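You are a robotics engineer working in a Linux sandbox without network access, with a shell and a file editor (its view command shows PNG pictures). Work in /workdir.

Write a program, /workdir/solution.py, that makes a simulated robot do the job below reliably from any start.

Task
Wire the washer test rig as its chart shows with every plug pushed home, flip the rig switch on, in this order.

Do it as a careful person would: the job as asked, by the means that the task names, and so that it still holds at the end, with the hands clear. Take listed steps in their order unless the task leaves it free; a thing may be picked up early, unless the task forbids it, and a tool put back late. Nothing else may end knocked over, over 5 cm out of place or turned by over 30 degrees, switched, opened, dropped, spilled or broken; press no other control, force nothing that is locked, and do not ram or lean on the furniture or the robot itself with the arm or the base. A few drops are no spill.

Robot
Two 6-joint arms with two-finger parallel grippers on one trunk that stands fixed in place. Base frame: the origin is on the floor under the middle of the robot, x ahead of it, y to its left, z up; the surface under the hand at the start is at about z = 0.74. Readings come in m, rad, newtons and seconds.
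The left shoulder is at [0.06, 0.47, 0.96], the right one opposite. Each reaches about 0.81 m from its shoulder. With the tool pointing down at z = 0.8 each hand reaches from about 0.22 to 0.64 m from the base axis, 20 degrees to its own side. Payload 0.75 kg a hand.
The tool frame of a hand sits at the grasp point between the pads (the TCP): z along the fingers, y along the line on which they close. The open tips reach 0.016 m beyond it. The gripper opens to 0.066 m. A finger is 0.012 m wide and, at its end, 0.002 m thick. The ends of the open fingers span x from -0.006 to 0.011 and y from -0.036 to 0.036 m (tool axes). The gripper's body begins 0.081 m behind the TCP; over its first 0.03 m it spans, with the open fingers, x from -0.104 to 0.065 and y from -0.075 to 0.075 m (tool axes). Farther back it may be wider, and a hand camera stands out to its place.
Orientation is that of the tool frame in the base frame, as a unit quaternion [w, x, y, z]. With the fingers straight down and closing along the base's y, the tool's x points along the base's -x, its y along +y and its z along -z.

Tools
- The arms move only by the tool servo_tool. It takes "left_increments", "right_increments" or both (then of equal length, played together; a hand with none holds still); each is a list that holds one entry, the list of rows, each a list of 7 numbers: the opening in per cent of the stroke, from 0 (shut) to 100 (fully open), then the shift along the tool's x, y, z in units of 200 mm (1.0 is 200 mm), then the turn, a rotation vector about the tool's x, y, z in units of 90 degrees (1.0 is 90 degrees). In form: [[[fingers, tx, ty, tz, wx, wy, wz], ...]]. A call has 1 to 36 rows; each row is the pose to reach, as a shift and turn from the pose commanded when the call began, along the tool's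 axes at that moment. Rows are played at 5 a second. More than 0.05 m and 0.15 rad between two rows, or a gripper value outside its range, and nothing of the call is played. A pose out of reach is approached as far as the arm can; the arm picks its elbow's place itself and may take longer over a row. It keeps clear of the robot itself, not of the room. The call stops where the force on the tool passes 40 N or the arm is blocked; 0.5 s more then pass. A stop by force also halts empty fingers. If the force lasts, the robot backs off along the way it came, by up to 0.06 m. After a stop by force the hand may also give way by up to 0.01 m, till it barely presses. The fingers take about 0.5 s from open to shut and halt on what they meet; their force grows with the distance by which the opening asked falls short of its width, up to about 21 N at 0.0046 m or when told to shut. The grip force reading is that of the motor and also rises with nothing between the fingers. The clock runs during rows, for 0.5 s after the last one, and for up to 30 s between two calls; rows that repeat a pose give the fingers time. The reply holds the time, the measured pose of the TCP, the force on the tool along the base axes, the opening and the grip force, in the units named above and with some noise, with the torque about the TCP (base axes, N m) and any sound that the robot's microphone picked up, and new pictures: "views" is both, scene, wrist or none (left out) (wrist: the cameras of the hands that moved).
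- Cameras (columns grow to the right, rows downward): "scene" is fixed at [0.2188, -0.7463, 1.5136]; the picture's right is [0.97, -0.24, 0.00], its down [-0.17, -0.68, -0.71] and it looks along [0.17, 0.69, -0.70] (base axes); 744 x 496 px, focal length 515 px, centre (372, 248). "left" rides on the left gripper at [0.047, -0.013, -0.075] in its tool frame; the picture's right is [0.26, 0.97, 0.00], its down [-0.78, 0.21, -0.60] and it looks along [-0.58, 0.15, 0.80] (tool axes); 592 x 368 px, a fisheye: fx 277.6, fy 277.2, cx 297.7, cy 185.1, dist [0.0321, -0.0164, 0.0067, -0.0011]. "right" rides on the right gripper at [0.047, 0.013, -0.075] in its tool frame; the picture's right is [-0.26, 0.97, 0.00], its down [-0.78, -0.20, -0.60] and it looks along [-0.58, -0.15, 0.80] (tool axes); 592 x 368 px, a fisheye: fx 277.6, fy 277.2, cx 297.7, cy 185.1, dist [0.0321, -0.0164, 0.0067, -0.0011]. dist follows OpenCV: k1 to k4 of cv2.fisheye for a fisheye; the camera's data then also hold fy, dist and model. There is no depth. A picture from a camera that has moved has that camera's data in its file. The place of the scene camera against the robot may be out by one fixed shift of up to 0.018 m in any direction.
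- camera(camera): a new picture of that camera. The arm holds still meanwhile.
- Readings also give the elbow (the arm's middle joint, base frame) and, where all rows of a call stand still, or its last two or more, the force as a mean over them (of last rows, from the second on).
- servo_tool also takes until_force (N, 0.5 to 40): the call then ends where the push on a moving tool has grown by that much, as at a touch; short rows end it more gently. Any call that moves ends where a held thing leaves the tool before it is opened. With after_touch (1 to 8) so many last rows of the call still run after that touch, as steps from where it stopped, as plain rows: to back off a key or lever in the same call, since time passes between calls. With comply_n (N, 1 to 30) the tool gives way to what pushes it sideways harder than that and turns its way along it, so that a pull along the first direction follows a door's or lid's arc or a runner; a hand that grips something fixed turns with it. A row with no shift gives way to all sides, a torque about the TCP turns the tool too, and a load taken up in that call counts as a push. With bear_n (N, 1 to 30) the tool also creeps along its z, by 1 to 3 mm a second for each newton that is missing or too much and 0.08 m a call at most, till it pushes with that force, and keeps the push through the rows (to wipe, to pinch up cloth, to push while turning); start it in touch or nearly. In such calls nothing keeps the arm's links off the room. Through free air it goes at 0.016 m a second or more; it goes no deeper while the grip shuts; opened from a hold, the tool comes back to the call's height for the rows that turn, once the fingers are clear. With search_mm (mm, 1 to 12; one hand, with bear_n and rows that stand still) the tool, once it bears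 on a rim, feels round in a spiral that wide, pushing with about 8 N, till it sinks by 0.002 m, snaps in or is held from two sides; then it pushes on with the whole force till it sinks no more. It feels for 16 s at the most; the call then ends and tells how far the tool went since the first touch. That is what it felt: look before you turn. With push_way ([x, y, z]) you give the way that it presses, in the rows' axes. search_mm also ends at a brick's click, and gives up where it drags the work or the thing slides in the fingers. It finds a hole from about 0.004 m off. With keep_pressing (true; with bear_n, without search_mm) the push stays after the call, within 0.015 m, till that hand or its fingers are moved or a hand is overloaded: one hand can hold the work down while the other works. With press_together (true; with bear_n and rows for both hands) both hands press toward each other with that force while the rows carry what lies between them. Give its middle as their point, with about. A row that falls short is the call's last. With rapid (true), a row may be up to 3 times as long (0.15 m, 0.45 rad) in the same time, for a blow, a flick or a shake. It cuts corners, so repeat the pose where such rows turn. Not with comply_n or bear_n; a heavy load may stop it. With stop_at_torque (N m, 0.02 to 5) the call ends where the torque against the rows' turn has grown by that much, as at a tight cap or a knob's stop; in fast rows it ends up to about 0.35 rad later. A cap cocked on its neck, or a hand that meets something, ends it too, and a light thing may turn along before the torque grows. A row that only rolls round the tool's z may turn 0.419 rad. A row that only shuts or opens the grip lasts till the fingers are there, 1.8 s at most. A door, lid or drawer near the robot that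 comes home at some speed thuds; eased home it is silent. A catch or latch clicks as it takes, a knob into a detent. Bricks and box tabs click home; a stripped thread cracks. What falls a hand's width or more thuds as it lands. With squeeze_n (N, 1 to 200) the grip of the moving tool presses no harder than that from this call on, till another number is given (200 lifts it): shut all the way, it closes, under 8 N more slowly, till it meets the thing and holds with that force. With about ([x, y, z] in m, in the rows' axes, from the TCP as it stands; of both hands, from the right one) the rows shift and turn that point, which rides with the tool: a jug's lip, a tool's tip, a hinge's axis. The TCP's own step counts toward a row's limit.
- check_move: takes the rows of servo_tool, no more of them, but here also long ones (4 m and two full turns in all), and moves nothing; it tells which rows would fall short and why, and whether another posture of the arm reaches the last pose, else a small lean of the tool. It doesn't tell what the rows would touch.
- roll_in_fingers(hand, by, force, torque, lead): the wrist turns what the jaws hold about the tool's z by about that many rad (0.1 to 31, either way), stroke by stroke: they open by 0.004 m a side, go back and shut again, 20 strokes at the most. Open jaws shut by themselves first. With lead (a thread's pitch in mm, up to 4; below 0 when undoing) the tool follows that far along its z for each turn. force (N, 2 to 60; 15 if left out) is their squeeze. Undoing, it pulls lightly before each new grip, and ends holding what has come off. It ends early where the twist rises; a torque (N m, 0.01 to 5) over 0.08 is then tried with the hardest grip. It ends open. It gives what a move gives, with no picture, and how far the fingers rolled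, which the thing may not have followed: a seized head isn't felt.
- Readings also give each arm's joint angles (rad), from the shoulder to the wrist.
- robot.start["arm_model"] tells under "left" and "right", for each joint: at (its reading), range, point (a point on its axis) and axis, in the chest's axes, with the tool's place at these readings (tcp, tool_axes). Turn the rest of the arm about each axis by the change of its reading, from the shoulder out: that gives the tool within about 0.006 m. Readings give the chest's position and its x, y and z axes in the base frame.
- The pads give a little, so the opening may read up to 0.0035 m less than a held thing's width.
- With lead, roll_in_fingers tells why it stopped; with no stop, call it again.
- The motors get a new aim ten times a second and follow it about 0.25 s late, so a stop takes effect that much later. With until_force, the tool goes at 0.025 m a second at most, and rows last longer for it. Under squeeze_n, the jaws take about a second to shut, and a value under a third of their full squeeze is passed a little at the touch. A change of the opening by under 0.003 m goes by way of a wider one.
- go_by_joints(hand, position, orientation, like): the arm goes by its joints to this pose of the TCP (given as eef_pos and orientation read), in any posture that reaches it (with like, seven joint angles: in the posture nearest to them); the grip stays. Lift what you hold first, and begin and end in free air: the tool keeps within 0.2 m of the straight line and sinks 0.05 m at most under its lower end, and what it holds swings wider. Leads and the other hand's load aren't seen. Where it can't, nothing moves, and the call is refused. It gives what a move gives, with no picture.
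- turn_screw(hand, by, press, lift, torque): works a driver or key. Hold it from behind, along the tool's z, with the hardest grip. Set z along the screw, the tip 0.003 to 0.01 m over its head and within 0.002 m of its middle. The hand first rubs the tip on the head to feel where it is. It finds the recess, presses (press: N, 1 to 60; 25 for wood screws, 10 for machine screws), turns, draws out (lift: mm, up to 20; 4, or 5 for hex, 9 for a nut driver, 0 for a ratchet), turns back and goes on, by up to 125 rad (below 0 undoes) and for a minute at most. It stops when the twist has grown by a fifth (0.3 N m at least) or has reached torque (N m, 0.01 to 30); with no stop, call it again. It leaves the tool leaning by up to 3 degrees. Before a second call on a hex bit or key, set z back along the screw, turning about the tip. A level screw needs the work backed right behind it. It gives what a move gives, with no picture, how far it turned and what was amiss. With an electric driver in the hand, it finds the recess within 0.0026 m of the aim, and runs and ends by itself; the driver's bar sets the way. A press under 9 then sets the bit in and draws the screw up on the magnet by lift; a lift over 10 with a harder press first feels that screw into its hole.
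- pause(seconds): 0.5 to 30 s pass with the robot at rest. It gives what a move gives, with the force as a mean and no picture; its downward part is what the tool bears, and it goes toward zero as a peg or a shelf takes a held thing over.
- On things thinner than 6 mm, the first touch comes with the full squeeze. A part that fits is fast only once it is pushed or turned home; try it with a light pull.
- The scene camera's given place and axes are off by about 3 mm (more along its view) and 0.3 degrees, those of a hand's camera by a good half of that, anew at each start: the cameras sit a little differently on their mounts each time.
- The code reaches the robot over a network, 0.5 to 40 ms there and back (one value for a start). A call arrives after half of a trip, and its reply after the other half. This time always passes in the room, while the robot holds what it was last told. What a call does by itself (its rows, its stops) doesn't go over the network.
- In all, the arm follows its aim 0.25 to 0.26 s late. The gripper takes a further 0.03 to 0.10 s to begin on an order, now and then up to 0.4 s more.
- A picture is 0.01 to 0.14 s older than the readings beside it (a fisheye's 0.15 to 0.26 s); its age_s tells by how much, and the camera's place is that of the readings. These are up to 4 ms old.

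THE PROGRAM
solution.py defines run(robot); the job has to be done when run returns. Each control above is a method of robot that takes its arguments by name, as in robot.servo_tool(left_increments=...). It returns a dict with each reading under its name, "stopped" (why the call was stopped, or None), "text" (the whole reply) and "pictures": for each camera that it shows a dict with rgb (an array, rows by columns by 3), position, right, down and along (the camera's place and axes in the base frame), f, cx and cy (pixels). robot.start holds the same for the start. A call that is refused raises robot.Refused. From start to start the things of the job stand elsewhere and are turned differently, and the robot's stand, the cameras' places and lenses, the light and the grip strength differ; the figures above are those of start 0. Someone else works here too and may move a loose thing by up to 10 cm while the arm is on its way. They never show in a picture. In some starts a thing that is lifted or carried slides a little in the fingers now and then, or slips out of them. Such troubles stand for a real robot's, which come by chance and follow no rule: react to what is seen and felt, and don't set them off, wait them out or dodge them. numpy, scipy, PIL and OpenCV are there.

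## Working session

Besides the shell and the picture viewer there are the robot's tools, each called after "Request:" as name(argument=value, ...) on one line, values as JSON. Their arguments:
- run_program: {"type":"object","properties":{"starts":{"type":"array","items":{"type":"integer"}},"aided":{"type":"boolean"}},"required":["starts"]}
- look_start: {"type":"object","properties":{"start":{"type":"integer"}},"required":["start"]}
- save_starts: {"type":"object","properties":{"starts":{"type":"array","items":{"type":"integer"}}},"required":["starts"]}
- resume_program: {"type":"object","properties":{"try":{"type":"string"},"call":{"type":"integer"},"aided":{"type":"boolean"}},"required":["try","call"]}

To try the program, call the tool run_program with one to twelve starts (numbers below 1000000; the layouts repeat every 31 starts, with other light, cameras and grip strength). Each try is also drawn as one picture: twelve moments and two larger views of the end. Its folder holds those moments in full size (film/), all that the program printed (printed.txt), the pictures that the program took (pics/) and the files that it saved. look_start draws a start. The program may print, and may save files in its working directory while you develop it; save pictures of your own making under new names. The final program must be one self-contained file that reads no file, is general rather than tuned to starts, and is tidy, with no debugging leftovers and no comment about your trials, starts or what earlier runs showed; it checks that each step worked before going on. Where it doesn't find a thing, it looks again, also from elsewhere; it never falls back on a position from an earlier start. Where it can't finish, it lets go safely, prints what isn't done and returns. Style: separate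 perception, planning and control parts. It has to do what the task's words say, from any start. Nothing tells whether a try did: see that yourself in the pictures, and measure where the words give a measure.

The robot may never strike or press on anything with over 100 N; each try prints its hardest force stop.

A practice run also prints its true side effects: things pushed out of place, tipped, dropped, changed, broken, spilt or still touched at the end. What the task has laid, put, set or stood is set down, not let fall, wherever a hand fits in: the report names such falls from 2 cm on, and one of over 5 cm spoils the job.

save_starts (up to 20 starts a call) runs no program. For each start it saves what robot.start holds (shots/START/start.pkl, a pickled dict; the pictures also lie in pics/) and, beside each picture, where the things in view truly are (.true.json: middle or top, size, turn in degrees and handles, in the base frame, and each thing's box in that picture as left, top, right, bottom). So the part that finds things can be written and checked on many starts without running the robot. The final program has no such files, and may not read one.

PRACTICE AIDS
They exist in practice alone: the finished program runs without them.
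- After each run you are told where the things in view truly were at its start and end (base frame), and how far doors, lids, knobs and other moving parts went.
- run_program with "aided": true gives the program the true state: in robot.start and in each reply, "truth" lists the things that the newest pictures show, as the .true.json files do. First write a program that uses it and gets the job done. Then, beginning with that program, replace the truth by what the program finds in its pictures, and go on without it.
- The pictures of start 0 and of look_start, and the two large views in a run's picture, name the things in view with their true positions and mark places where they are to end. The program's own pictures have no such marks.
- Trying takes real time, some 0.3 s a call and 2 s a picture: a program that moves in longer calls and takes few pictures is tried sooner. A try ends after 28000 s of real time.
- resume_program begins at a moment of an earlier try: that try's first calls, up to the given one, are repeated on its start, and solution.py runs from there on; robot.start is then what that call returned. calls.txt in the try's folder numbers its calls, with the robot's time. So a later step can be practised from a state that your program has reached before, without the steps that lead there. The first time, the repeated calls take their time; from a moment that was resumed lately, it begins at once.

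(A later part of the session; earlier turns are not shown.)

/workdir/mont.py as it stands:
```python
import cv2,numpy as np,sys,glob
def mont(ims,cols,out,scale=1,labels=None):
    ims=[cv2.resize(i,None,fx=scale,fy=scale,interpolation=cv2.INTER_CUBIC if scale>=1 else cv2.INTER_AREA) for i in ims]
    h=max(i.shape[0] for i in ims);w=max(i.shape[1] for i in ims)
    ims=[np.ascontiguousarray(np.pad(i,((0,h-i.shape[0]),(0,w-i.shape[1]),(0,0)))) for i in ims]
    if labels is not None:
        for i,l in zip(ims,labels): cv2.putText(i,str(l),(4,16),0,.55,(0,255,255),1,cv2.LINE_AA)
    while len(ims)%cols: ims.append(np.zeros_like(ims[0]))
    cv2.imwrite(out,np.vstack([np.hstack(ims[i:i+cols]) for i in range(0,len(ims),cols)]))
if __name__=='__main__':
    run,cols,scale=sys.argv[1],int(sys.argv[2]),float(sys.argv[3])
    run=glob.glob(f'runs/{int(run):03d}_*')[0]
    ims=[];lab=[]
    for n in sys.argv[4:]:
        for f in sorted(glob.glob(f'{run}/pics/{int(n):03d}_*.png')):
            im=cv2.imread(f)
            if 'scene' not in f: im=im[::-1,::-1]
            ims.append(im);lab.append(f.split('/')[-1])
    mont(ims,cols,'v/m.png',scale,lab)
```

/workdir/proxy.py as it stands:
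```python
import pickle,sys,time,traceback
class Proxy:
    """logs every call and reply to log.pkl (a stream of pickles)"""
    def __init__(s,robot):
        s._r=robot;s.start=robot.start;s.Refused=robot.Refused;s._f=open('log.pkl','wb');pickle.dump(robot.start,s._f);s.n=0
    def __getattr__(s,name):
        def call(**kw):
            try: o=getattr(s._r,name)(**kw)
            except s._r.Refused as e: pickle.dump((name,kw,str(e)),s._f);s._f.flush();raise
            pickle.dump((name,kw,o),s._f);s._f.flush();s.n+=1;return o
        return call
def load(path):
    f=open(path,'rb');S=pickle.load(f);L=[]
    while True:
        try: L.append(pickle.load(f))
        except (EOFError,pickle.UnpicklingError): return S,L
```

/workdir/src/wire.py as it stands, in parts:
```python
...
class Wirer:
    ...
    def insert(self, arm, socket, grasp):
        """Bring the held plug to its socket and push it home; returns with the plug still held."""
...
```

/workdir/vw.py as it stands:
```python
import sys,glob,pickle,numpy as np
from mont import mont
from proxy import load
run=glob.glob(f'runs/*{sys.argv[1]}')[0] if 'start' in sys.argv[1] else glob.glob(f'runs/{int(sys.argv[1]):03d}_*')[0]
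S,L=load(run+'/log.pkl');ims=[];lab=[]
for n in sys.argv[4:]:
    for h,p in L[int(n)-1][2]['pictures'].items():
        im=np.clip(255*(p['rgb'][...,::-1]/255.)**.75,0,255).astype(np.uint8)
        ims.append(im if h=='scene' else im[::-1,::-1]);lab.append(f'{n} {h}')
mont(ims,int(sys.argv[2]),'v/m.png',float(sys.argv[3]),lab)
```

```bash
cd /workdir; cat runs/011_start3/log.txt | cut -c1-150; cat runs/011_start3/printed.txt | tail -20
```

```text
   4   12   18 chart 6 6
  13   38   54 wire ORANGE HEAT SENSOR [ -72.3 -388.2    7.9] 9.2
  14   40   57   seen [ -71.9 -388.1    7.6] 8.3 fit 0.921 up 1.000 marks 4
  14   40   57   plan right 3.4 15 0.004 12 [-0.  -0.3  0. ]
  15   43   60   seen [ -72.5 -387.8    8.3] 8.8 fit 0.974 up 1.000 marks 3
  16   44   62   above 0.392 room 0.006 0.006
  18   46   63   down [0.7 0.2 0.1] [-5.6 -0.6  3.5]
  19   48   65   shut 0.019
  20   52   79   held 0.816 [  1.8   2.7  -1.   -1.9  -3.2 -24.9] marks 3
  22   54   83    near [-4.3 -0.2 -0.1]
  23   55   85    feed [ 0.4 -0.8  0.1] [-6.1 -1.5  1.8]
  24   56   86    feed [ 1.9 -0.6  0.2] [-8.8 -1.6  2.4]
  25   57   88    feed [ 3.3 -0.2 -0. ] [-10.4  -2.4   1.8]
  26   58   90    push [   5.1 -295.2   45.9] [-9.7 -2.1  3.4] True False
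  27   60   92    push [   6.9 -295.3   45.9] [-13.2  -2.2   4.1] True False
  28   61   94    push [   7.5 -295.1   45.8] [-15.3  -4.1   5.8] True False
  29   62   96    push [   8.3 -295.4   45.4] [-17.8  -4.3   6.8] True False
  30   63   97    push [   8.7 -295.4   45.2] [-18.3  -4.    8.7] True False
  31   64   99    push [  11.4 -295.6   44.3] [-15.8  -2.8   5.4] True False
  32   65  101    push [  12.9 -295.5   44.5] [-17.5  -3.5   4.8] True True
  35   69  106   seated HEAT SENSOR 0.895 [  0.8  -0.3  -0.9 -11.3  -5.2  -1.4]
  35   69  106 wire ORANGE E [-116.9 -101.4    7.9] 8.6
  36   72  111   seen [-116.8  -98.4    7.7] -15.6 fit 1.0 up 1.000 marks 15
  36   72  112   plan right 0.050 25 0 0 [-0.  -0.1  0. ]
  37   75  116   seen [-117.2  -98.3    8.5] -16.4 fit 0.934 up 1.000 marks 11
  39   78  119   above 0.415 room 0.006 0.006
  41   80  122   down [0.2 0.6 0.8] [-4.6 -4.7  4.4]
  42   81  124   shut 0.019
  43   84  134   held 0.827 [ -0.5   2.4   0.6 -12.7  19.2   7.4] marks 7
  45   86  138    near [-5.3 -1.  -1.2]
  46   87  139    near [-1.6  0.8  0. ]
  47   88  142    near [-2.  -0.2  1.3]
  48   89  144    near [-1.4 -0.7 -1. ]
  49   90  145    near [-1.4  1.2  0.9]
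  50   91  147    feed [ 0.5 -0.4  0.2] [-5.1 -5.2  3.5]
  51   92  149    feed [ 1.3 -0.1  0. ] [-8.5 -6.6  3.3]
  52   93  150    feed [ 2.8  0.3 -0.2] [-11.4  -8.5   4.3]
  53   94  152    push [  3.3 -65.7  45.9] [-12.1  -9.1   4.6] True False
  54   95  154    push [  5.3 -65.8  45.9] [-11.2  -8.    5. ] True False
  55   96  155    push [  6.  -65.5  45.8] [-14.1 -10.1   5.6] True False
  56   98  157    push [  6.5 -65.6  45.5] [-15.3 -11.4   7. ] True False
  57   99  159    push [  7.6 -65.5  45.1] [-18.4 -12.    8. ] True False
  58  100  160    push [  8.1 -65.5  44.9] [-18.5 -11.3   9.5] True False
  59  101  162    push [  9.3 -65.6  44.6] [-20.8 -13.2   8.8] True False
  60  102  164    push [ 11.6 -65.4  44.6] [-18.4 -10.7   8.9] True True
  63  106  171   seated E 0.934 [ -0.6   0.4  -0.7  16.4 -35.5 -18. ]
  63  106  171 wire BLUE A [-86.3  53.9   7.2] 1.9
  65  115  178   seen [-86.1  53.3   6.7] 2.4 fit 0.961 up 1.000 marks 7
  65  115  178   plan left 0.050 25 0 0 [-0.   0.1  0. ]
  66  117  181   seen [-86.7  53.4   7.8] 2.0 fit 0.974 up 1.000 marks 7
  67  119  182   above 0.743 room 0.006 0.006
  69  121  184   down [ 0.3 -0.4  1.2] [-4.9  9.6  2.7]
  70  123  186   shut 0.019
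  71  126  197   held 0.787 [ -0.9  -1.2   1.4   5.1 -13.9   9.4] marks 9
  73  128  204    near [-3.8  0.6  0.4]
  74  128  206    feed [-1.1  0.2  1.9] [-5.3  6.8  2.4]
  75  129  209    feed [ 0.3 -0.2  0.2] [-8.1  8.6  2. ]
  76  130  211    feed [ 1.4 -0.6  0.2] [-10.4  11.1   2.1]
  77  132  213    feed [ 2.4 -0.8  0.3] [-13.1  14.    3.7]
  78  133  216    push [  4.1 109.   46.3] [-11.7  10.9   4.8] True False
  79  134  219    push [  5.7 109.2  46. ] [-15.7  15.4   5.9] True False
  80  135  221    push [  6.3 109.   45.6] [-18.3  16.    6.7] True False
  81  136  222    push [  6.8 108.8  45.5] [-20.1  17.6   6.7] True False
  82  137  224    push [  7.7 108.8  45.3] [-21.   19.3   7.4] True False
  83  138  226    push [  9.  109.   45.3] [-19.7  17.    8.3] True False
  84  140  228    push [ 11.2 109.   45.6] [-21.7  18.8   7.5] True True
  87  144  235   seated A 1.0 [-0.5 -0.7 -0.3  3.9 -5.   7.4]
  87  144  235 wire GREEN INLET VALVE [-91.  384.7   6.8] -8.4
  88  147  239   seen [-91.3 381.7   7.1] -6.3 fit 0.974 up 1.000 marks 5
  88  147  239   plan left 1.8 25 0 12 [-0.   0.3  0. ]
  89  150  242   seen [-91.3 381.8   7.6] -7.3 fit 0.987 up 1.000 marks 5
  90  151  243   above 0.295 room 0.006 0.006
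  92  154  245   down [ 0.7 -0.4 -0. ] [-4.8  1.5  4.6]
  93  155  247   shut 0.019
  94  159  258   held 0.773 [  0.1  -1.    1.   -2.  -25.9  -2.7] marks 3
  96  161  262    near [-4.5  0.  -0.1]
  97  162  264    feed [ 0.  -1.  -0.9] [-7.2  4.6  1.9]
  98  163  266    feed [ 1.3 -1.1 -0.4] [-7.8  3.8  2.1]
  99  164  268    feed [ 2.5 -0.7 -0.6] [-10.8   5.4   4.6]
 100  165  270    push [  5.3 294.2  45.5] [-12.5   6.2   3.3] True False
 101  166  272    push [  6.  294.1  45.5] [-14.7   7.1   4.9] True False
 102  167  273    push [  6.8 294.3  45.6] [-16.5   7.5   6.3] True False
 103  168  275    push [  7.7 294.2  45.4] [-19.    8.1   8.8] True False
 104  170  277    push [  8.1 294.2  45.1] [-20.9   9.6   8.4] True False
 105  171  280    push [ 11.4 294.2  45.2] [-19.4   7.9   8.6] True True
 108  175  286   seated INLET VALVE 0.947 [ -0.   -0.5  -0.8  10.3 -19.4   7.8]
 108  175  286 wire PURPLE C [-118.5  -35.6    7.3] 3.0
 110  182  295   seen [-118.   -36.     7.1] 2.1 fit 0.947 up 0.999 marks 13
 110  182  295   plan right 0.050 25 0 0 [-0.  0.  0.]
 111  184  299   seen [-118.8  -35.5    8.1] 3.3 fit 0.961 up 1.000 marks 7
 112  186  301   above 0.797 room 0.006 0.006
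 115  189  306   down [ 0.8  0.9 -1.3] [-2.7 -1.2  3. ]
 116  190  309   shut 0.019
 117  194  317   held 0.547 [  3.4   1.2  -2.4  -7.3 -83.1  -9.9] marks 5
 119  196  321    near [-3.8 -0.4 -0.3]
 120  197  323    feed [ 0.1 -0.8 -0.6] [-8.9 -9.9  1.1]
 121  198  324    feed [ 2.3 -0.6 -0.5] [ -8.4 -10.1   1.6]
 122  199  326    feed [ 2.7  0.3 -0.1] [-10.2 -10.2   1.4]
 123  200  328    push [ 3.  23.  45.6] [-10.2  -9.7   2.1] True False
 124  201  330    push [ 3.1 23.2 44.9] [-16.6 -14.7   5. ] True False
 125  202  333    push [ 3.2 23.3 44.3] [-16.8 -15.5   4.3] True False
 126  203  335    push [ 3.4 23.2 43.7] [-20.5 -18.1   6.2] True False
 127  204  337    push [ 3.5 23.3 42.8] [-22.5 -19.4   6.2] True False
 128  206  339    push [ 3.7 23.4 42. ] [-23.7 -20.1   6.5] True False
 129  207  342    push [ 3.5 23.8 41. ] [-26.5 -21.7   8.3] True False
 130  208  345    push [ 4.1 24.2 38.7] [-28.5 -22.7   8.8] True False
 131  209  348    push [ 4.4 23.9 37.3] [-29.3 -25.1   7.9] True False
 132  210  349 STOPPED stopped in row 3 (right hand): the force on the tool passed its limit at 40 N (the readings are from after the stop); the comma
 132  210  349    push [ 3.6 24.1 34.9] [5.1 7.1 0.1] False False
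 133  211  351    push [ 3.5 24.  35.1] [-4.9 -6.8 -0.6] True False
 134  212  353    push [ 3.7 23.7 35.9] [-10.5 -11.6   0.1] True False
 135  213  354    push [ 3.9 23.6 36.6] [-15.2 -15.8   1.2] True False
 136  215  356    push [ 3.9 27.1 38.2] [-16.5 -14.1   1. ] True False
 137  216  358    push [ 3.8 28.5 38. ] [-17.6 -13.5   1.6] True False
 138  217  360    push [ 4.  30.  37.8] [-18.8 -16.2   2.1] True False
 139  218  362    push [ 4.1 31.  37.3] [-20.5 -15.6   2.6] True False
 140  219  365    push [ 3.9 32.4 36.7] [-21.5 -15.9   1.3] True False
 141  220  367    push [ 4.3 33.1 36.4] [-20.3 -12.8   2.7] True False
 142  222  369    push [ 4.2 33.6 36.2] [-23.8 -16.    2.7] True False
 145  225  375   seated C 0.079 [  3.5   0.6  -0.1   0.   -2.5 -11.6]
 149  242  392 wire GREEN D [-127.4   94.2    6.9] -6.3
 151  249  401   seen [-127.2   93.8    7.1] -5.9 fit 0.842 up 1.000 marks 14
 151  249  401   plan right 0.418 25 0 0 [-0. -0.  0.]
 153  259  411   seen [-127.9   93.6    8.3] -6.6 fit 0.711 up 1.000 marks 9
 155  262  416   above 0.641 room 0.006 0.001
 157  264  423 TEXT heard: thud
 158  265  425   down [-0.4  6.1 11.2] [-0.4 12.9 22.3]
 159  266  428 TROUBLE the fingers didn't get down beside the GREEN plug
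 159  266  428 wire YELLOW F [ -84.1 -147.9    7.7] -11.4
 160  269  432   seen [ -84.4 -147.8    8.4] -11.6 fit 1.0 up 0.999 marks 7
 160  269  432   plan right 0.050 25 0 0 [-0.  -0.1  0. ]
 161  272  436   seen [ -83.6 -147.8    7.8] -10.9 fit 0.908 up 1.000 marks 8
 162  274  438   above 1.3 room 0.006 0.006
 164  276  441   down [0.3 1.  0.3] [-5.1 -3.8  3.7]
 165  278  444   shut 0.019
 166  281  451   held 0.773 [ 1.3  3.   1.  -4.9 -9.4 -1.3] marks 5
 168  283  456    near [-3.   0.1 -0.8]
 169  284  458    feed [-1.   0.3 -0.1] [-5.7 -5.9  2.3]
 170  285  461    feed [ 1.4  0.1 -0.3] [-7.4 -5.6  1.6]
 171  286  462    feed [ 1.9  0.3 -0.4] [-9.  -5.   4.2]
 172  287  464    feed [ 3.   0.3 -0.6] [-11.3  -6.7   3.9]
 173  288  466    push [   4.  -109.9   45.4] [-12.   -7.8   6.2] True False
 174  289  468    push [   6.4 -109.8   45.4] [-12.2  -8.9   6. ] True False
 175  290  470    push [   7.  -109.9   45.3] [-13.1  -9.5   4.6] True False
 176  291  473    push [   7.6 -109.9   45.1] [-16.3  -9.6   6.5] True False
 177  292  476    push [   8.2 -109.7   44.5] [-19.2 -12.6   7.6] True False
 178  294  477    push [   8.8 -109.7   44.5] [-20.2 -12.3   9. ] True False
 179  295  479    push [  12.  -109.7   44.4] [-19.1 -11.7   8.9] True True
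 182  299  484   seated F 0.908 [ -0.7   0.3  -0.4  11.2 -26.9  -9.3]
 182  299  484 wire YELLOW LEVEL SWITCH [-118.5 -324.1    8.2] -10.2
 183  302  488   seen [-113.7 -319.1    7.9] -45.7 fit 0.974 up 1.000 marks 9
 183  302  488   plan right 0.050 25 0 0 [-0.  -0.2  0. ]
 184  305  493   seen [-113.6 -318.9    8.6] -45.9 fit 0.816 up 1.000 marks 3
 185  307  495   above 0.684 room 0.001 0.006
 187  309  501   down [0.7 0.9 0.5] [-3.5 -1.3  3.9]
 188  311  505   shut 0.019
 189  315  520   held 0.827 [ 3.4  2.2 -0.3 -7.9 24.2  9.6] marks 5
 191  317  525    near [-4.4 -0.3 -0.8]
 192  318  527    feed [-0.2  0.3  0.1] [-6.8 -3.6  0.9]
 193  319  529    feed [ 1.5 -0.1 -0.1] [-7.7 -4.5  2.8]
 194  320  530    feed [ 2.9 -0.5  0. ] [-9.7 -6.   4.4]
 195  321  533    push [   5.1 -195.5   45.8] [-10.1  -3.9   3.1] True False
 196  322  535    push [   6.4 -195.5   45.8] [-11.   -4.2   4.2] True False
 197  324  538    push [   6.8 -195.5   45.6] [-13.7  -5.3   5.9] True False
 198  325  541    push [   7.4 -195.1   45.3] [-16.5  -6.5   6.5] True False
 199  326  543    push [   8.3 -194.9   44.8] [-18.4  -7.3   8. ] True False
 200  327  544    push [   9.7 -194.8   44.6] [-17.7  -5.9   7.4] True False
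 201  328  547    push [  11.7 -194.9   44.6] [-17.3  -7.3   7. ] True True
 204  332  553   seated LEVEL SWITCH 0.934 [ -0.3   0.1  -0.8   4.4 -25.7  -6. ]
 204  332  554 wire PURPLE MOTOR [ -95.8 -434.1    7.7] -14.0
 205  335  558   seen [ -95.2 -433.3    7.2] -14.0 fit 1.0 up 1.000 marks 4
 205  335  558   plan right 3.5 15 0.004 -12 [-0.  -0.4  0. ]
 206  338  562   seen [ -95.3 -433.3    7. ] -14.7 fit 0.921 up 1.000 marks 0
 207  340  563   above 1.1 room 0.006 0.006
 209  342  565   down [ 0.1  0.2 -0.1] [-4.3 -0.8  3.7]
 210  343  567   shut 0.019
 211  347  574   held 0.880 [  4.4   2.2   0.7   5.3  -4.6 -15. ] marks 2
 213  349  578    near [-3.8  0.2  0.4]
 214  350  580    feed [-1.6  0.4 -0.8] [-6.2 -0.6  3.5]
 215  351  582    feed [ 1.1  0.8 -1. ] [-6.5  0.1  2.1]
 216  352  584    feed [ 3.3  0.2 -1. ] [-8.6  0.   2.5]
 217  353  585    push [   3.8 -394.9   45.1] [-7.9 -1.   4.1] True False
 218  354  587    push [   6.4 -394.8   44.9] [-10.1  -0.1   4.9] True False
 219  355  589    push [   7.4 -394.9   44.9] [-12.5  -1.7   4.3] True False
 220  356  591    push [   8.  -395.1   44.6] [-12.9  -0.3   5.3] True False
 221  358  594    push [   9.  -395.3   44.2] [-17.3  -0.6   7.4] True False
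 222  359  596    push [   9.7 -395.4   43.6] [-18.6  -0.4   7.6] True False
 223  360  598    push [  10.  -395.4   43.3] [-20.2  -0.4   7. ] True False
 224  361  600    push [  13.5 -395.4   43.3] [-16.3  -1.3   6.4] True True
 227  365  605   seated MOTOR 0.868 [ 0.7 -0.1 -1.4  1.1 -7.4 -5.1]
 227  365  605 wire BLUE DRAIN PUMP [-97.3 457.4   7.2] 3.1
 229  370  610   seen [-97.8 453.    7.3] 1.6 fit 0.987 up 1.000 marks 5
 229  370  610   plan left 2.7 15 0.004 12 [-0.   0.4  0. ]
 230  372  615   seen [-97.3 452.9   7.9] 0.529 fit 0.974 up 1.000 marks 0
 231  374  617   above 0.782 room 0.006 0.006
 234  376  621   down [ 0.5 -0.1  0.2] [-0.6  0.4 -4.5]
 235  378  625   shut 0.019
 236  381  634   held 0.789 [ -1.7  -0.3   1.7   5.1 -22.3  -3.7] marks 3
 238  383  639    near [-3.4  0.6 -0.4]
 239  384  640    near [-2.8 -0.   0.2]
 240  385  642    feed [-0.7  0.1  1.3] [-6.6  2.5  1.6]
 241  386  644    feed [ 0.8 -0.6  0.9] [-7.9  2.5 -0.5]
 242  387  646    feed [ 1.9 -0.5  0.6] [-10.3   2.5   2.1]
 243  388  648    feed [ 3.8 -0.2  0.6] [-11.9   3.3   5.3]
 244  389  650    push [  6.2 394.5  46.4] [-12.3   4.3   7.4] True False
 245  390  652    push [  6.8 394.7  46.5] [-14.8   3.4   8.2] True False
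 246  391  654    push [  7.5 394.5  46.2] [-16.6   4.3   7.3] True False
 247  393  657    push [  8.5 394.4  44.9] [-18.7   3.    8.1] True False
 248  394  660    push [  8.8 394.4  44.2] [-22.1   5.1   8.4] True False
 249  395  662    push [ 11.8 394.5  44.5] [-17.8   2.8   7.8] True True
 252  399  668   seated DRAIN PUMP 0.947 [ -1.1  -0.7  -1.   -0.5 -18.3   8.5]
 252  399  668 wire GREEN D [-127.9   93.6    8.3] -6.6
 253  402  674   seen [-125.6   86.4    7.9] -0.861 fit 0.842 up 1.000 marks 14
 253  402  674   plan right 0.096 25 0 0 [-0. -0.  0.]
 255  412  687   seen [-125.4   86.3    7.9] -0.843 fit 0.868 up 1.000 marks 6
 257  415  691   above 0.986 room 0.006 0.006
 259  416  693   down [-0.3 -0.  -0.7] [ -5.5 -10.7   3.4]
 260  418  697   shut 0.019
 261  422  711   held 0.613 [  0.3   2.9   1.    1.4 -18.7  12.7] marks 4
 263  424  720    near [-4.7  2.6 -0.3]
 264  425  724    near [-3.2  0.8 -0. ]
 265  426  729    near [-3.9  0.3 -0.6]
 266  427  733    feed [-0.8 -0.7 -2.4] [-8.5 -2.4  2.1]
 267  428  736    feed [ 0.6 -1.1 -2.5] [-10.3  -5.2   2.7]
 268  429  740    feed [ 1.1 -0.6 -2.3] [-13.7  -5.8   4.7]
 269  430  745    feed [ 4.1 -0.4 -1.8] [-12.6  -6.2   3.4]
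 270  431  750    push [  6.  -22.4  44.5] [-10.9  -3.9   3.2] True False
 271  432  755    push [  6.4 -22.3  44.2] [-14.4  -6.2   3.4] True False
 272  434  761    push [  7.5 -22.3  44.5] [-17.   -7.    4.9] True False
 273  435  766    push [  8.2 -22.   44.3] [-18.5  -8.9   6.2] True False
 274  436  770    push [  9.4 -21.8  44.3] [-18.7  -7.5   6.3] True False
 275  437  773    push [ 12.2 -21.7  44.5] [-18.8  -7.8   6.9] True True
 276  438  776 TEXT heard: pop
 278  441  786   seated D 0.789 [-0.7 -1.1  0.7 36.4 27.8 47.6]
 278  441  786 wire RED B [-90.7 165.2   8.1] 20.6
 280  449  799   seen [-90.7 165.1   8. ] 19.5 fit 0.711 up 1.000 marks 10
 280  449  799   plan left 0.064 25 0 0 [-0.   0.1  0. ]
 281  451  802   seen [-90.1 165.5   7.6] 20.2 fit 0.803 up 1.000 marks 7
 282  453  805   above 0.928 room 0.001 0.006
 284  455  812 STOPPED stopped in row 3 (left hand): the force on the tool passed its limit at 40 N (the readings are from after the stop); the comman
 285  456  815   down [-0.4 -0.9  2.3] [ 2.6 -4.7  0.1]
 286  458  821   shut 0.019
 287  462  836   held 0.787 [  6.    0.2   0.5  -1.8 -19.9  15.8] marks 6
 289  464  841    near [-4.2 -0.4 -0.4]
 290  465  844    feed [-0.4  0.9 -0.1] [-8.6 12.4  1.9]
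 291  466  846    feed [ 1.6  0.4 -0.7] [-8.4 11.5  2.3]
 292  467  848    feed [ 2.3 -0.1 -0.8] [-8.7 10.   1.9]
 293  468  850    feed [ 2.7 -0.2 -0.8] [-10.   12.2   0.5]
 294  469  853    push [ 3.7 65.6 45. ] [-12.3  12.6   2.5] True False
 295  470  856    push [ 4.4 65.6 44.9] [-12.9  15.1   3.8] True False
 296  471  859    push [ 6.8 65.5 45.3] [-14.8  15.6   3. ] True False
 297  472  863    push [ 7.8 65.3 45. ] [-18.7  18.6   6. ] True False
 298  474  865    push [ 8.7 65.3 44.7] [-20.6  19.9   7.8] True False
 299  475  867    push [ 9.  65.2 44.8] [-18.6  17.1   7.5] True False
 300  476  870    push [10.1 65.2 44.1] [-21.   20.5   6.2] True False
 301  477  874    push [12.8 65.2 44. ] [-20.6  19.5   6.9] True True
 304  482  882   seated B 0.947 [  0.3  -0.4  -0.8  -4.5 -10.6  -2.4]
 304  482  882 wire RED DOOR LOCK [-114.8  316.7    7.4] 1.6
 305  485  886   seen [-116.3  279.     7.5] 53.2 fit 0.933 up 1.000 marks 8
 305  485  886   plan left 0.050 25 0 0 [-0.   0.2  0. ]
 306  488  890   seen [-117.6  278.6    8.6] 59.1 fit 0.539 up 1.000 marks 5
 307  490  893   above 1.2 room 0.002 0.001
 309  492  900   down [ 0.6 -0.5  0.4] [ 1.1 -2.2  4. ]
 310  494  905   shut 0.019
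 311  498  921   held 0.760 [  1.8   0.8  -0.3   0.4  12.6 -12.9] marks 6
 313  500  925    near [-2.7  0.5  0.3]
 314  501  927    feed [-2.3  1.4 -1.2] [-6.   5.6  3.6]
 315  502  929    feed [ 1.   0.  -0.3] [-7.   6.   1.6]
 316  503  930    feed [ 2.1 -0.2 -0.5] [-8.4  7.4  1.8]
 317  504  932    feed [ 3.2 -0.  -0.5] [-10.2   8.8   3.8]
 318  505  935    push [  4.9 194.8  45.3] [-9.1  7.9  4.1] True False
 319  506  937    push [  6.2 194.8  45.5] [-11.9   8.5   5.7] True False
 320  508  939    push [  7.1 194.6  44.9] [-14.4  11.    6.3] True False
 321  509  942    push [  7.8 194.3  44.4] [-17.4  13.    7.7] True False
 322  510  945    push [  8.2 194.1  44.1] [-19.8  12.4   9. ] True False
 323  511  948    push [  9.3 193.9  44. ] [-20.2  12.4   9.8] True False
 324  512  951    push [ 12.2 194.   44.1] [-20.2  12.1   9.2] True True
 327  517  958   seated DOOR LOCK 0.947 [  0.   -0.6  -1.2   3.6 -28.4   6.4]
 327  517  958 wire PURPLE C [-28.2  24.   12.7] 5.0
 329  525  966   seen [-26.2  22.9   9.3] 4.6 fit 0.816 up 0.998 marks 5
 329  525  966   plan right 2.7 30 0 12 [-0.  0.  0.]
 330  528  970   seen [-29.3  23.5  13.4] 4.5 fit 0.724 up 0.994 marks 1
 333  531  973   above 2.3 room 0.006 0.006
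 335  533  975   down [0.6 0.7 0. ] [-6.7 -7.7  3.6]
 336  535  978   shut 0.019
 337  537  986   held 0.760 [  -0.8    3.6    0.5    1.9 -144.8    8.1] marks 3
 339  540  994    near [-2.9 -0.7  0.9]
 340  541  996    near [-3.1 -1.2 -1.5]
 341  542 1000    near [-2.1  1.7  2.8]
 342  542 1003    near [-4.6 -2.6 -3.6]
 343  543 1007    near [-0.2  0.6  1.2]
 344  544 1009    feed [0.3 0.4 0.6] [-7.1 -6.3  2.2]
 345  545 1012    feed [1.2 0.5 0.3] [-11.4 -12.8   2. ]
 346  546 1014    feed [3.3 0.4 0. ] [-10.1  -8.4   5.3]
 347  548 1018    push [ 5.9 22.3 45.9] [-16.7 -17.1   6.2] True False
 348  549 1020    push [ 6.4 22.5 46. ] [-16.9 -17.    6. ] True False
 349  550 1022    push [ 7.1 22.5 45.7] [-20.  -19.2   6.9] True False
 350  551 1025    push [ 7.6 22.8 45.7] [-21.9 -20.4   7.1] True False
 351  552 1027    push [ 8.1 22.8 45.5] [-23.2 -21.2   8.3] True False
 352  553 1030    push [11.4 22.9 45.5] [-21.7 -21.    7.8] True True
 355  557 1039   seated C 0.868 [ 0.1 -0.1 -0.5 -1.7  4.4  2.7]
 361  565 1047    flip [ 18.1 -58.7  95.2] [-8.1 -7.   0. ] []
 362  566 1048    flip [ 19.9 -58.8  94.7] [-10.2  -8.9   1.4] []
 363  567 1050    flip [ 22.9 -57.5  95.2] [-10.3  -7.8   0.8] []
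 364  568 1052 TEXT heard: click
 364  568 1052    flip [ 28.5 -59.6  94.7] [-8.9 -7.6  0.6] ['heard: click']
 365  569 1052    flip [ 31.1 -59.5  95. ] [-10.   -7.5   1.3] []
Trying again: the fingers didn't get down beside the GREEN plug.
   switch 0.0 0.0 0 315
   switch 0.0 1.0 2 314
[] True
```

View /workdir/runs/011_start3/film.png

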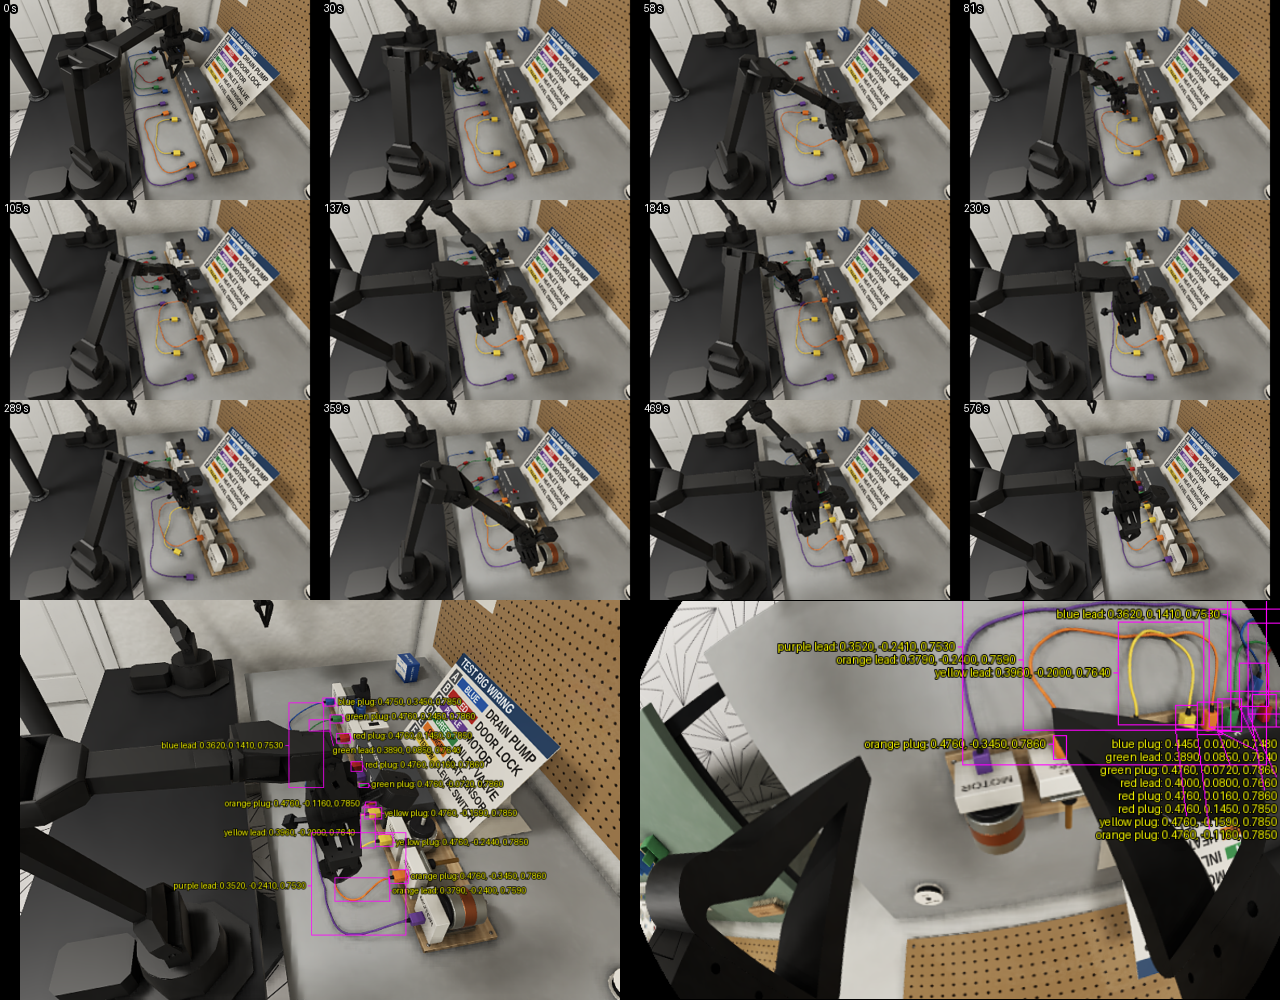

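```bash
cd /workdir; python3 vw.py 11 3 0.72 5 6 7 11 12 13 87 110 151 153 253 255; cat runs/011_start3/calls.txt | head -20 | cut -c1-160
```

```text
1 2.0 s servo_tool
2 4.3 s servo_tool
3 9.1 s servo_tool
4 11.6 s servo_tool
5 16.3 s servo_tool
6 18.7 s servo_tool
7 21.2 s servo_tool
8 23.1 s servo_tool
9 25.8 s servo_tool
10 30.4 s servo_tool
11 33.5 s servo_tool
12 36.0 s servo_tool
13 38.3 s servo_tool
14 40.3 s servo_tool
15 42.8 s servo_tool
16 44.4 s servo_tool
17 45.4 s servo_tool
18 46.3 s servo_tool
19 47.9 s servo_tool
20 52.0 s servo_tool
```

View /workdir/v/m.png

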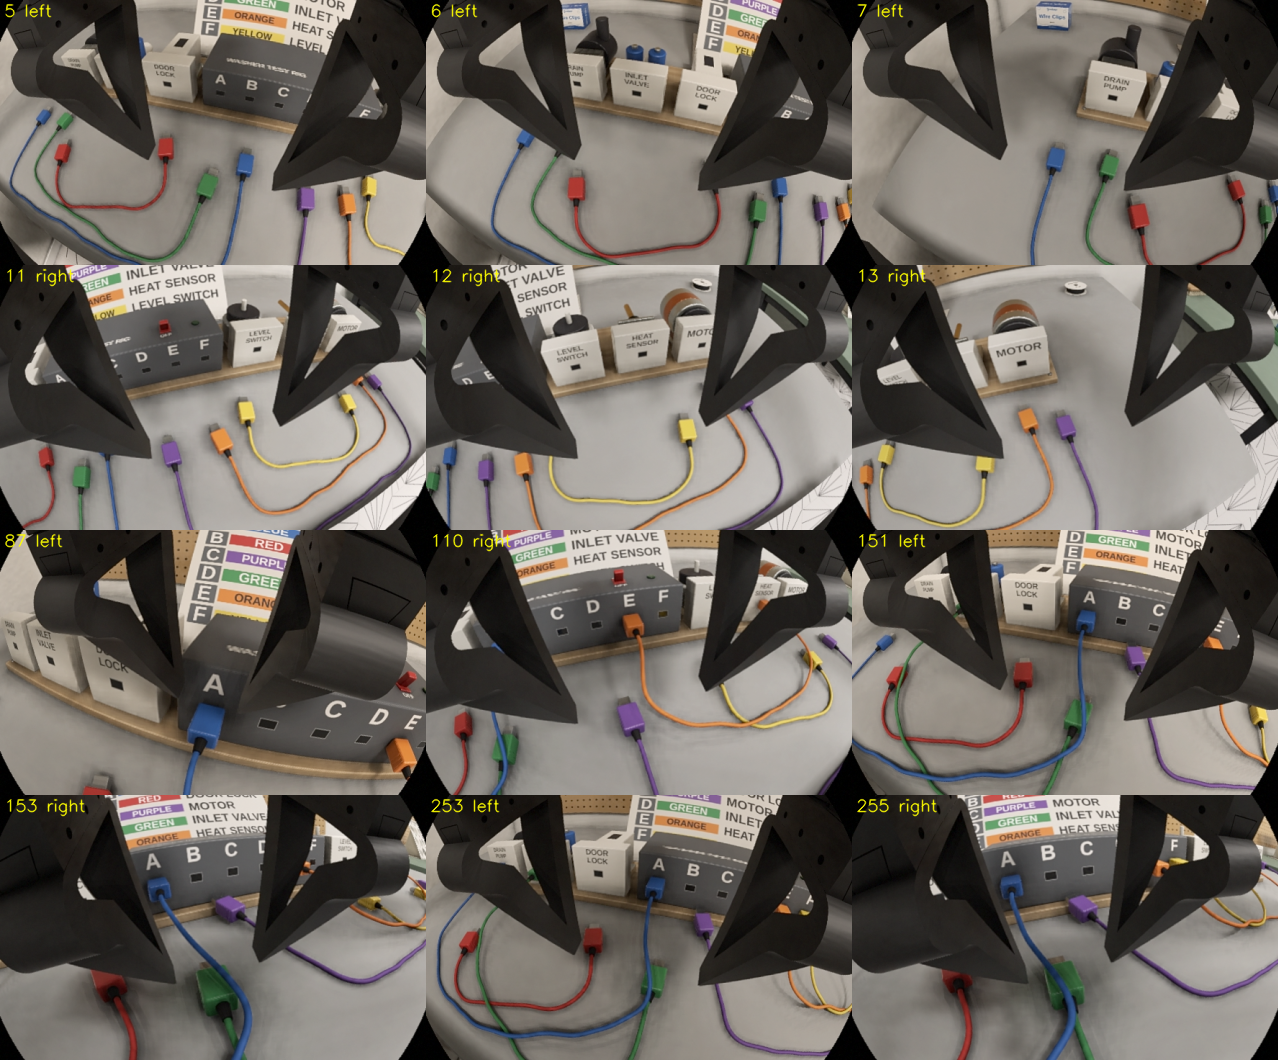

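```bash
cd /workdir; cat > t6.py <<'E'
import sys;sys.path.insert(0,'src')
import pickle,json,glob,numpy as np
rg=pickle.load(open('rigs0.pkl','rb'))
for i in range(31):
    x0,y0=(rg[i,'left'][0]+rg[i,'right'][0])[:2]/2;P={}
    for f in glob.glob(f'shots/{i}/pics/*.true.json'):
        for t in json.load(open(f))['things']:
            if t['name'].endswith('plug'):
                P[t['name'][0],round((t['centre'][1]-y0)*1000)]=(round((t['centre'][0]-x0)*1000),round((t['yaw']+90+180)%360-180))
    print(i,'%.2f %5.2f'%(x0,y0),' '.join(f'{c}{y}/{x}/{a}' for (c,y),(x,a) in sorted(P.items(),key=lambda e:-e[0][1])))
E
python3 t6.py; python3 - <<'E'
import sys;sys.path.insert(0,'/workdir')
from proxy import load
import cv2,numpy as np
S,L=load('/workdir/runs/011_start3/log.pkl')
ims=[]
for n in (20,43,117,211,261,337,71,287):
    p=list(L[n-1][2]['pictures'].values())[0]
    im=p['rgb'][::-1,::-1,::-1]
    im=np.clip(255*(im/255.)**.6,0,255).astype(np.uint8)
    c=im[130:290,215:375]
    c=cv2.resize(c,None,fx=2,fy=2,interpolation=cv2.INTER_CUBIC);cv2.putText(c,str(n),(2,14),0,.5,(0,255,255));ims.append(c)
cv2.imwrite('/workdir/v/m.png',np.vstack([np.hstack(ims[:4]),np.hstack(ims[4:])]))
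E
```

```text
0 0.54 -0.01 b447/-73/-10 g397/-133/10 r341/-132/15 r168/-85/15 g111/-81/10 b52/-139/-10 o-89/-65/2 y-153/-85/-4 y-325/-90/0 o-379/-56/-1
1 0.54 -0.00 b447/-62/-13 g399/-72/-5 r354/-91/-2 r174/-98/-2 g110/-95/-5 b58/-152/-13 o-104/-139/4 y-154/-110/11 y-331/-75/11 o-394/-120/4
2 0.53  0.04 b461/-128/6 g391/-84/6 r347/-80/6 r169/-61/6 g102/-51/6 b62/-116/0 o-81/-139/7 y-148/-106/15 y-322/-60/15 o-369/-105/7
3 0.49 -0.06 b461/-96/2 g390/-90/-7 r343/-149/20 r174/-89/20 g102/-127/-6 b62/-85/2 o-93/-115/9 y-140/-82/-11 y-316/-116/-11 o-380/-70/9
4 0.54  0.04 b436/-76/-1 g376/-141/-7 r368/-63/-21 r201/-128/-21 g93/-187/-9 b36/-82/-1 o-85/-57/-9 y-146/-54/-2 y-326/-59/-2 o-372/-104/-9
5 0.49  0.05 b438/-117/1 g367/-70/2 r343/-147/6 r164/-129/6 g77/-61/2 b38/-107/1 y-57/-160/0 o-104/-119/9 y-237/-158/0 o-390/-75/6
6 0.54  0.05 b427/-206/11 g367/-121/-3 r282/-92/11 r105/-59/11 g77/-135/-3 b34/-132/6 o-108/-60/-4 y-173/-92/-20 y-340/-131/-13 o-394/-107/-6
7 0.48 -0.05 b432/-75/-3 g387/-121/8 r324/-59/-7 r145/-83/-7 g99/-82/8 b33/-95/-3 o-79/-100/-4 y-139/-91/2 y-319/-85/2 o-373/-115/-2
8 0.49 -0.05 b423/-55/-1 g373/-94/2 r314/-71/-8 r135/-95/-8 g85/-112/0 b24/-68/-3 o-73/-81/3 y-156/-70/-25 y-325/-153/-31 o-362/-68/3
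9 0.54 -0.09 b412/-70/-1 g344/-162/13 r324/-89/10 r146/-59/10 g62/-90/9 b12/-76/-6 o-105/-123/-2 y-159/-84/3 y-338/-76/3 o-388/-123/0
10 0.53 -0.10 b446/-140/7 g380/-126/8 r370/-48/-8 r192/-73/-8 g92/-87/8 b47/-107/3 o-4/-182/25 y-68/-162/5 y-246/-163/6 o-267/-59/28
11 0.49 -0.04 b421/-91/5 g352/-181/4 r289/-98/2 r110/-91/2 g63/-160/5 b22/-54/5 o-114/-56/1 y-120/-144/3 y-300/-132/3 o-404/-52/1
12 0.55  0.10 b396/-166/2 g380/-76/-1 r291/-97/-17 r123/-145/-13 g90/-70/1 b-2/-175/-4 o-73/-122/3 y-134/-80/0 y-314/-78/0 o-363/-103/4
13 0.54  0.04 b439/-188/5 r376/-55/1 g374/-189/8 r196/-51/1 g87/-149/8 b42/-157/1 o-74/-189/15 y-127/-84/-20 y-296/-145/-20 o-355/-114/15
14 0.48 -0.06 b443/-79/-9 g394/-77/-21 r324/-102/16 r151/-51/16 g124/-176/-24 b48/-141/-12 o-73/-85/-22 y-148/-59/-8 y-326/-84/-8 o-349/-175/-22
15 0.54 -0.05 b438/-161/8 g382/-149/-2 r325/-65/-23 r159/-135/-23 g92/-160/-2 b42/-113/3 o-93/-143/8 y-161/-164/31 y-316/-72/31 o-381/-106/6
16 0.54  0.04 b431/-91/-7 g370/-119/2 r324/-109/8 r146/-84/8 g80/-109/2 b34/-138/-7 o-85/-127/10 y-158/-88/-20 y-329/-146/-19 o-371/-77/9
17 0.53 -0.01 b425/-138/0 g370/-166/10 r306/-70/5 r126/-55/5 g84/-117/10 b26/-156/-5 o-93/-133/13 y-147/-124/-3 y-307/-126/11 o-370/-65/11
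18 0.50 -0.14 b517/-102/0 g466/-109/0 r412/-130/10 r232/-121/10 g178/-132/-5 b117/-100/0 o3/-145/16 y-91/-97/-32 y-242/-173/-23 o-277/-69/16
19 0.54 -0.06 b409/-231/22 g396/-140/-7 r235/-111/16 g108/-176/-7 r61/-63/16 b10/-173/6 o-73/-116/4 y-134/-86/-19 y-304/-144/-19 o-365/-122/4
20 0.54  0.05 b407/-161/13 g375/-74/-18 r267/-72/4 g99/-163/-18 r87/-60/4 b16/-75/13 o-94/-90/0 y-172/-135/25 y-332/-70/32 o-383/-109/-5
21 0.54 -0.01 b442/-177/10 g382/-69/0 r329/-157/5 r150/-142/5 g92/-71/0 b49/-99/11 o-89/-105/2 y-151/-95/-10 y-328/-127/-10 o-377/-124/-3
22 0.55 -0.03 b404/-221/14 g350/-151/0 r280/-88/-8 r102/-114/-8 g60/-152/0 b13/-136/7 o-118/-123/-10 y-169/-87/-7 y-348/-108/-7 o-405/-91/-9
23 0.55  0.10 b450/-77/-1 g381/-95/-4 r315/-76/-15 r141/-122/-15 g91/-116/-4 b50/-86/-1 o-89/-87/3 y-138/-160/2 y-318/-154/2 o-379/-72/3
24 0.50 -0.04 b412/-73/-6 r352/-71/-21 g344/-182/18 r184/-134/-21 g67/-92/18 b14/-115/-6 o-105/-85/-9 y-158/-142/16 y-332/-94/16 o-391/-131/-9
25 0.48 -0.05 b433/-74/2 g346/-151/2 r278/-97/13 r102/-58/13 g56/-142/2 b33/-63/2 o-90/-128/3 y-137/-101/13 y-313/-62/13 o-380/-117/2
26 0.54  0.10 b436/-112/5 g356/-147/-7 r348/-68/-26 r186/-147/-26 g65/-155/-8 b37/-77/5 o-95/-101/8 y-149/-99/-17 y-322/-128/-14 o-382/-80/9
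27 0.49 -0.05 b452/-145/5 g393/-110/-4 r329/-71/-26 r168/-151/-26 g104/-129/-4 b53/-129/-1 o-86/-140/2 y-156/-68/-4 y-335/-81/-4 o-376/-130/2
28 0.49  0.01 b418/-112/1 g356/-188/7 r286/-102/-2 r107/-107/-2 g68/-170/5 b20/-148/-7 o-93/-147/4 y-151/-99/6 y-330/-79/6 o-382/-125/4
29 0.49 -0.05 b436/-98/-4 g373/-148/16 r323/-75/4 r143/-61/4 g94/-70/16 b37/-127/-4 o-111/-174/18 y-167/-82/-8 y-345/-109/-8 o-363/-42/24
30 0.49 -0.05 b438/-59/-1 g368/-140/10 r305/-73/-14 r130/-116/-14 g89/-77/8 b39/-80/-1 o-91/-104/2 y-152/-101/-11 y-328/-136/-11 o-381/-93/2
```

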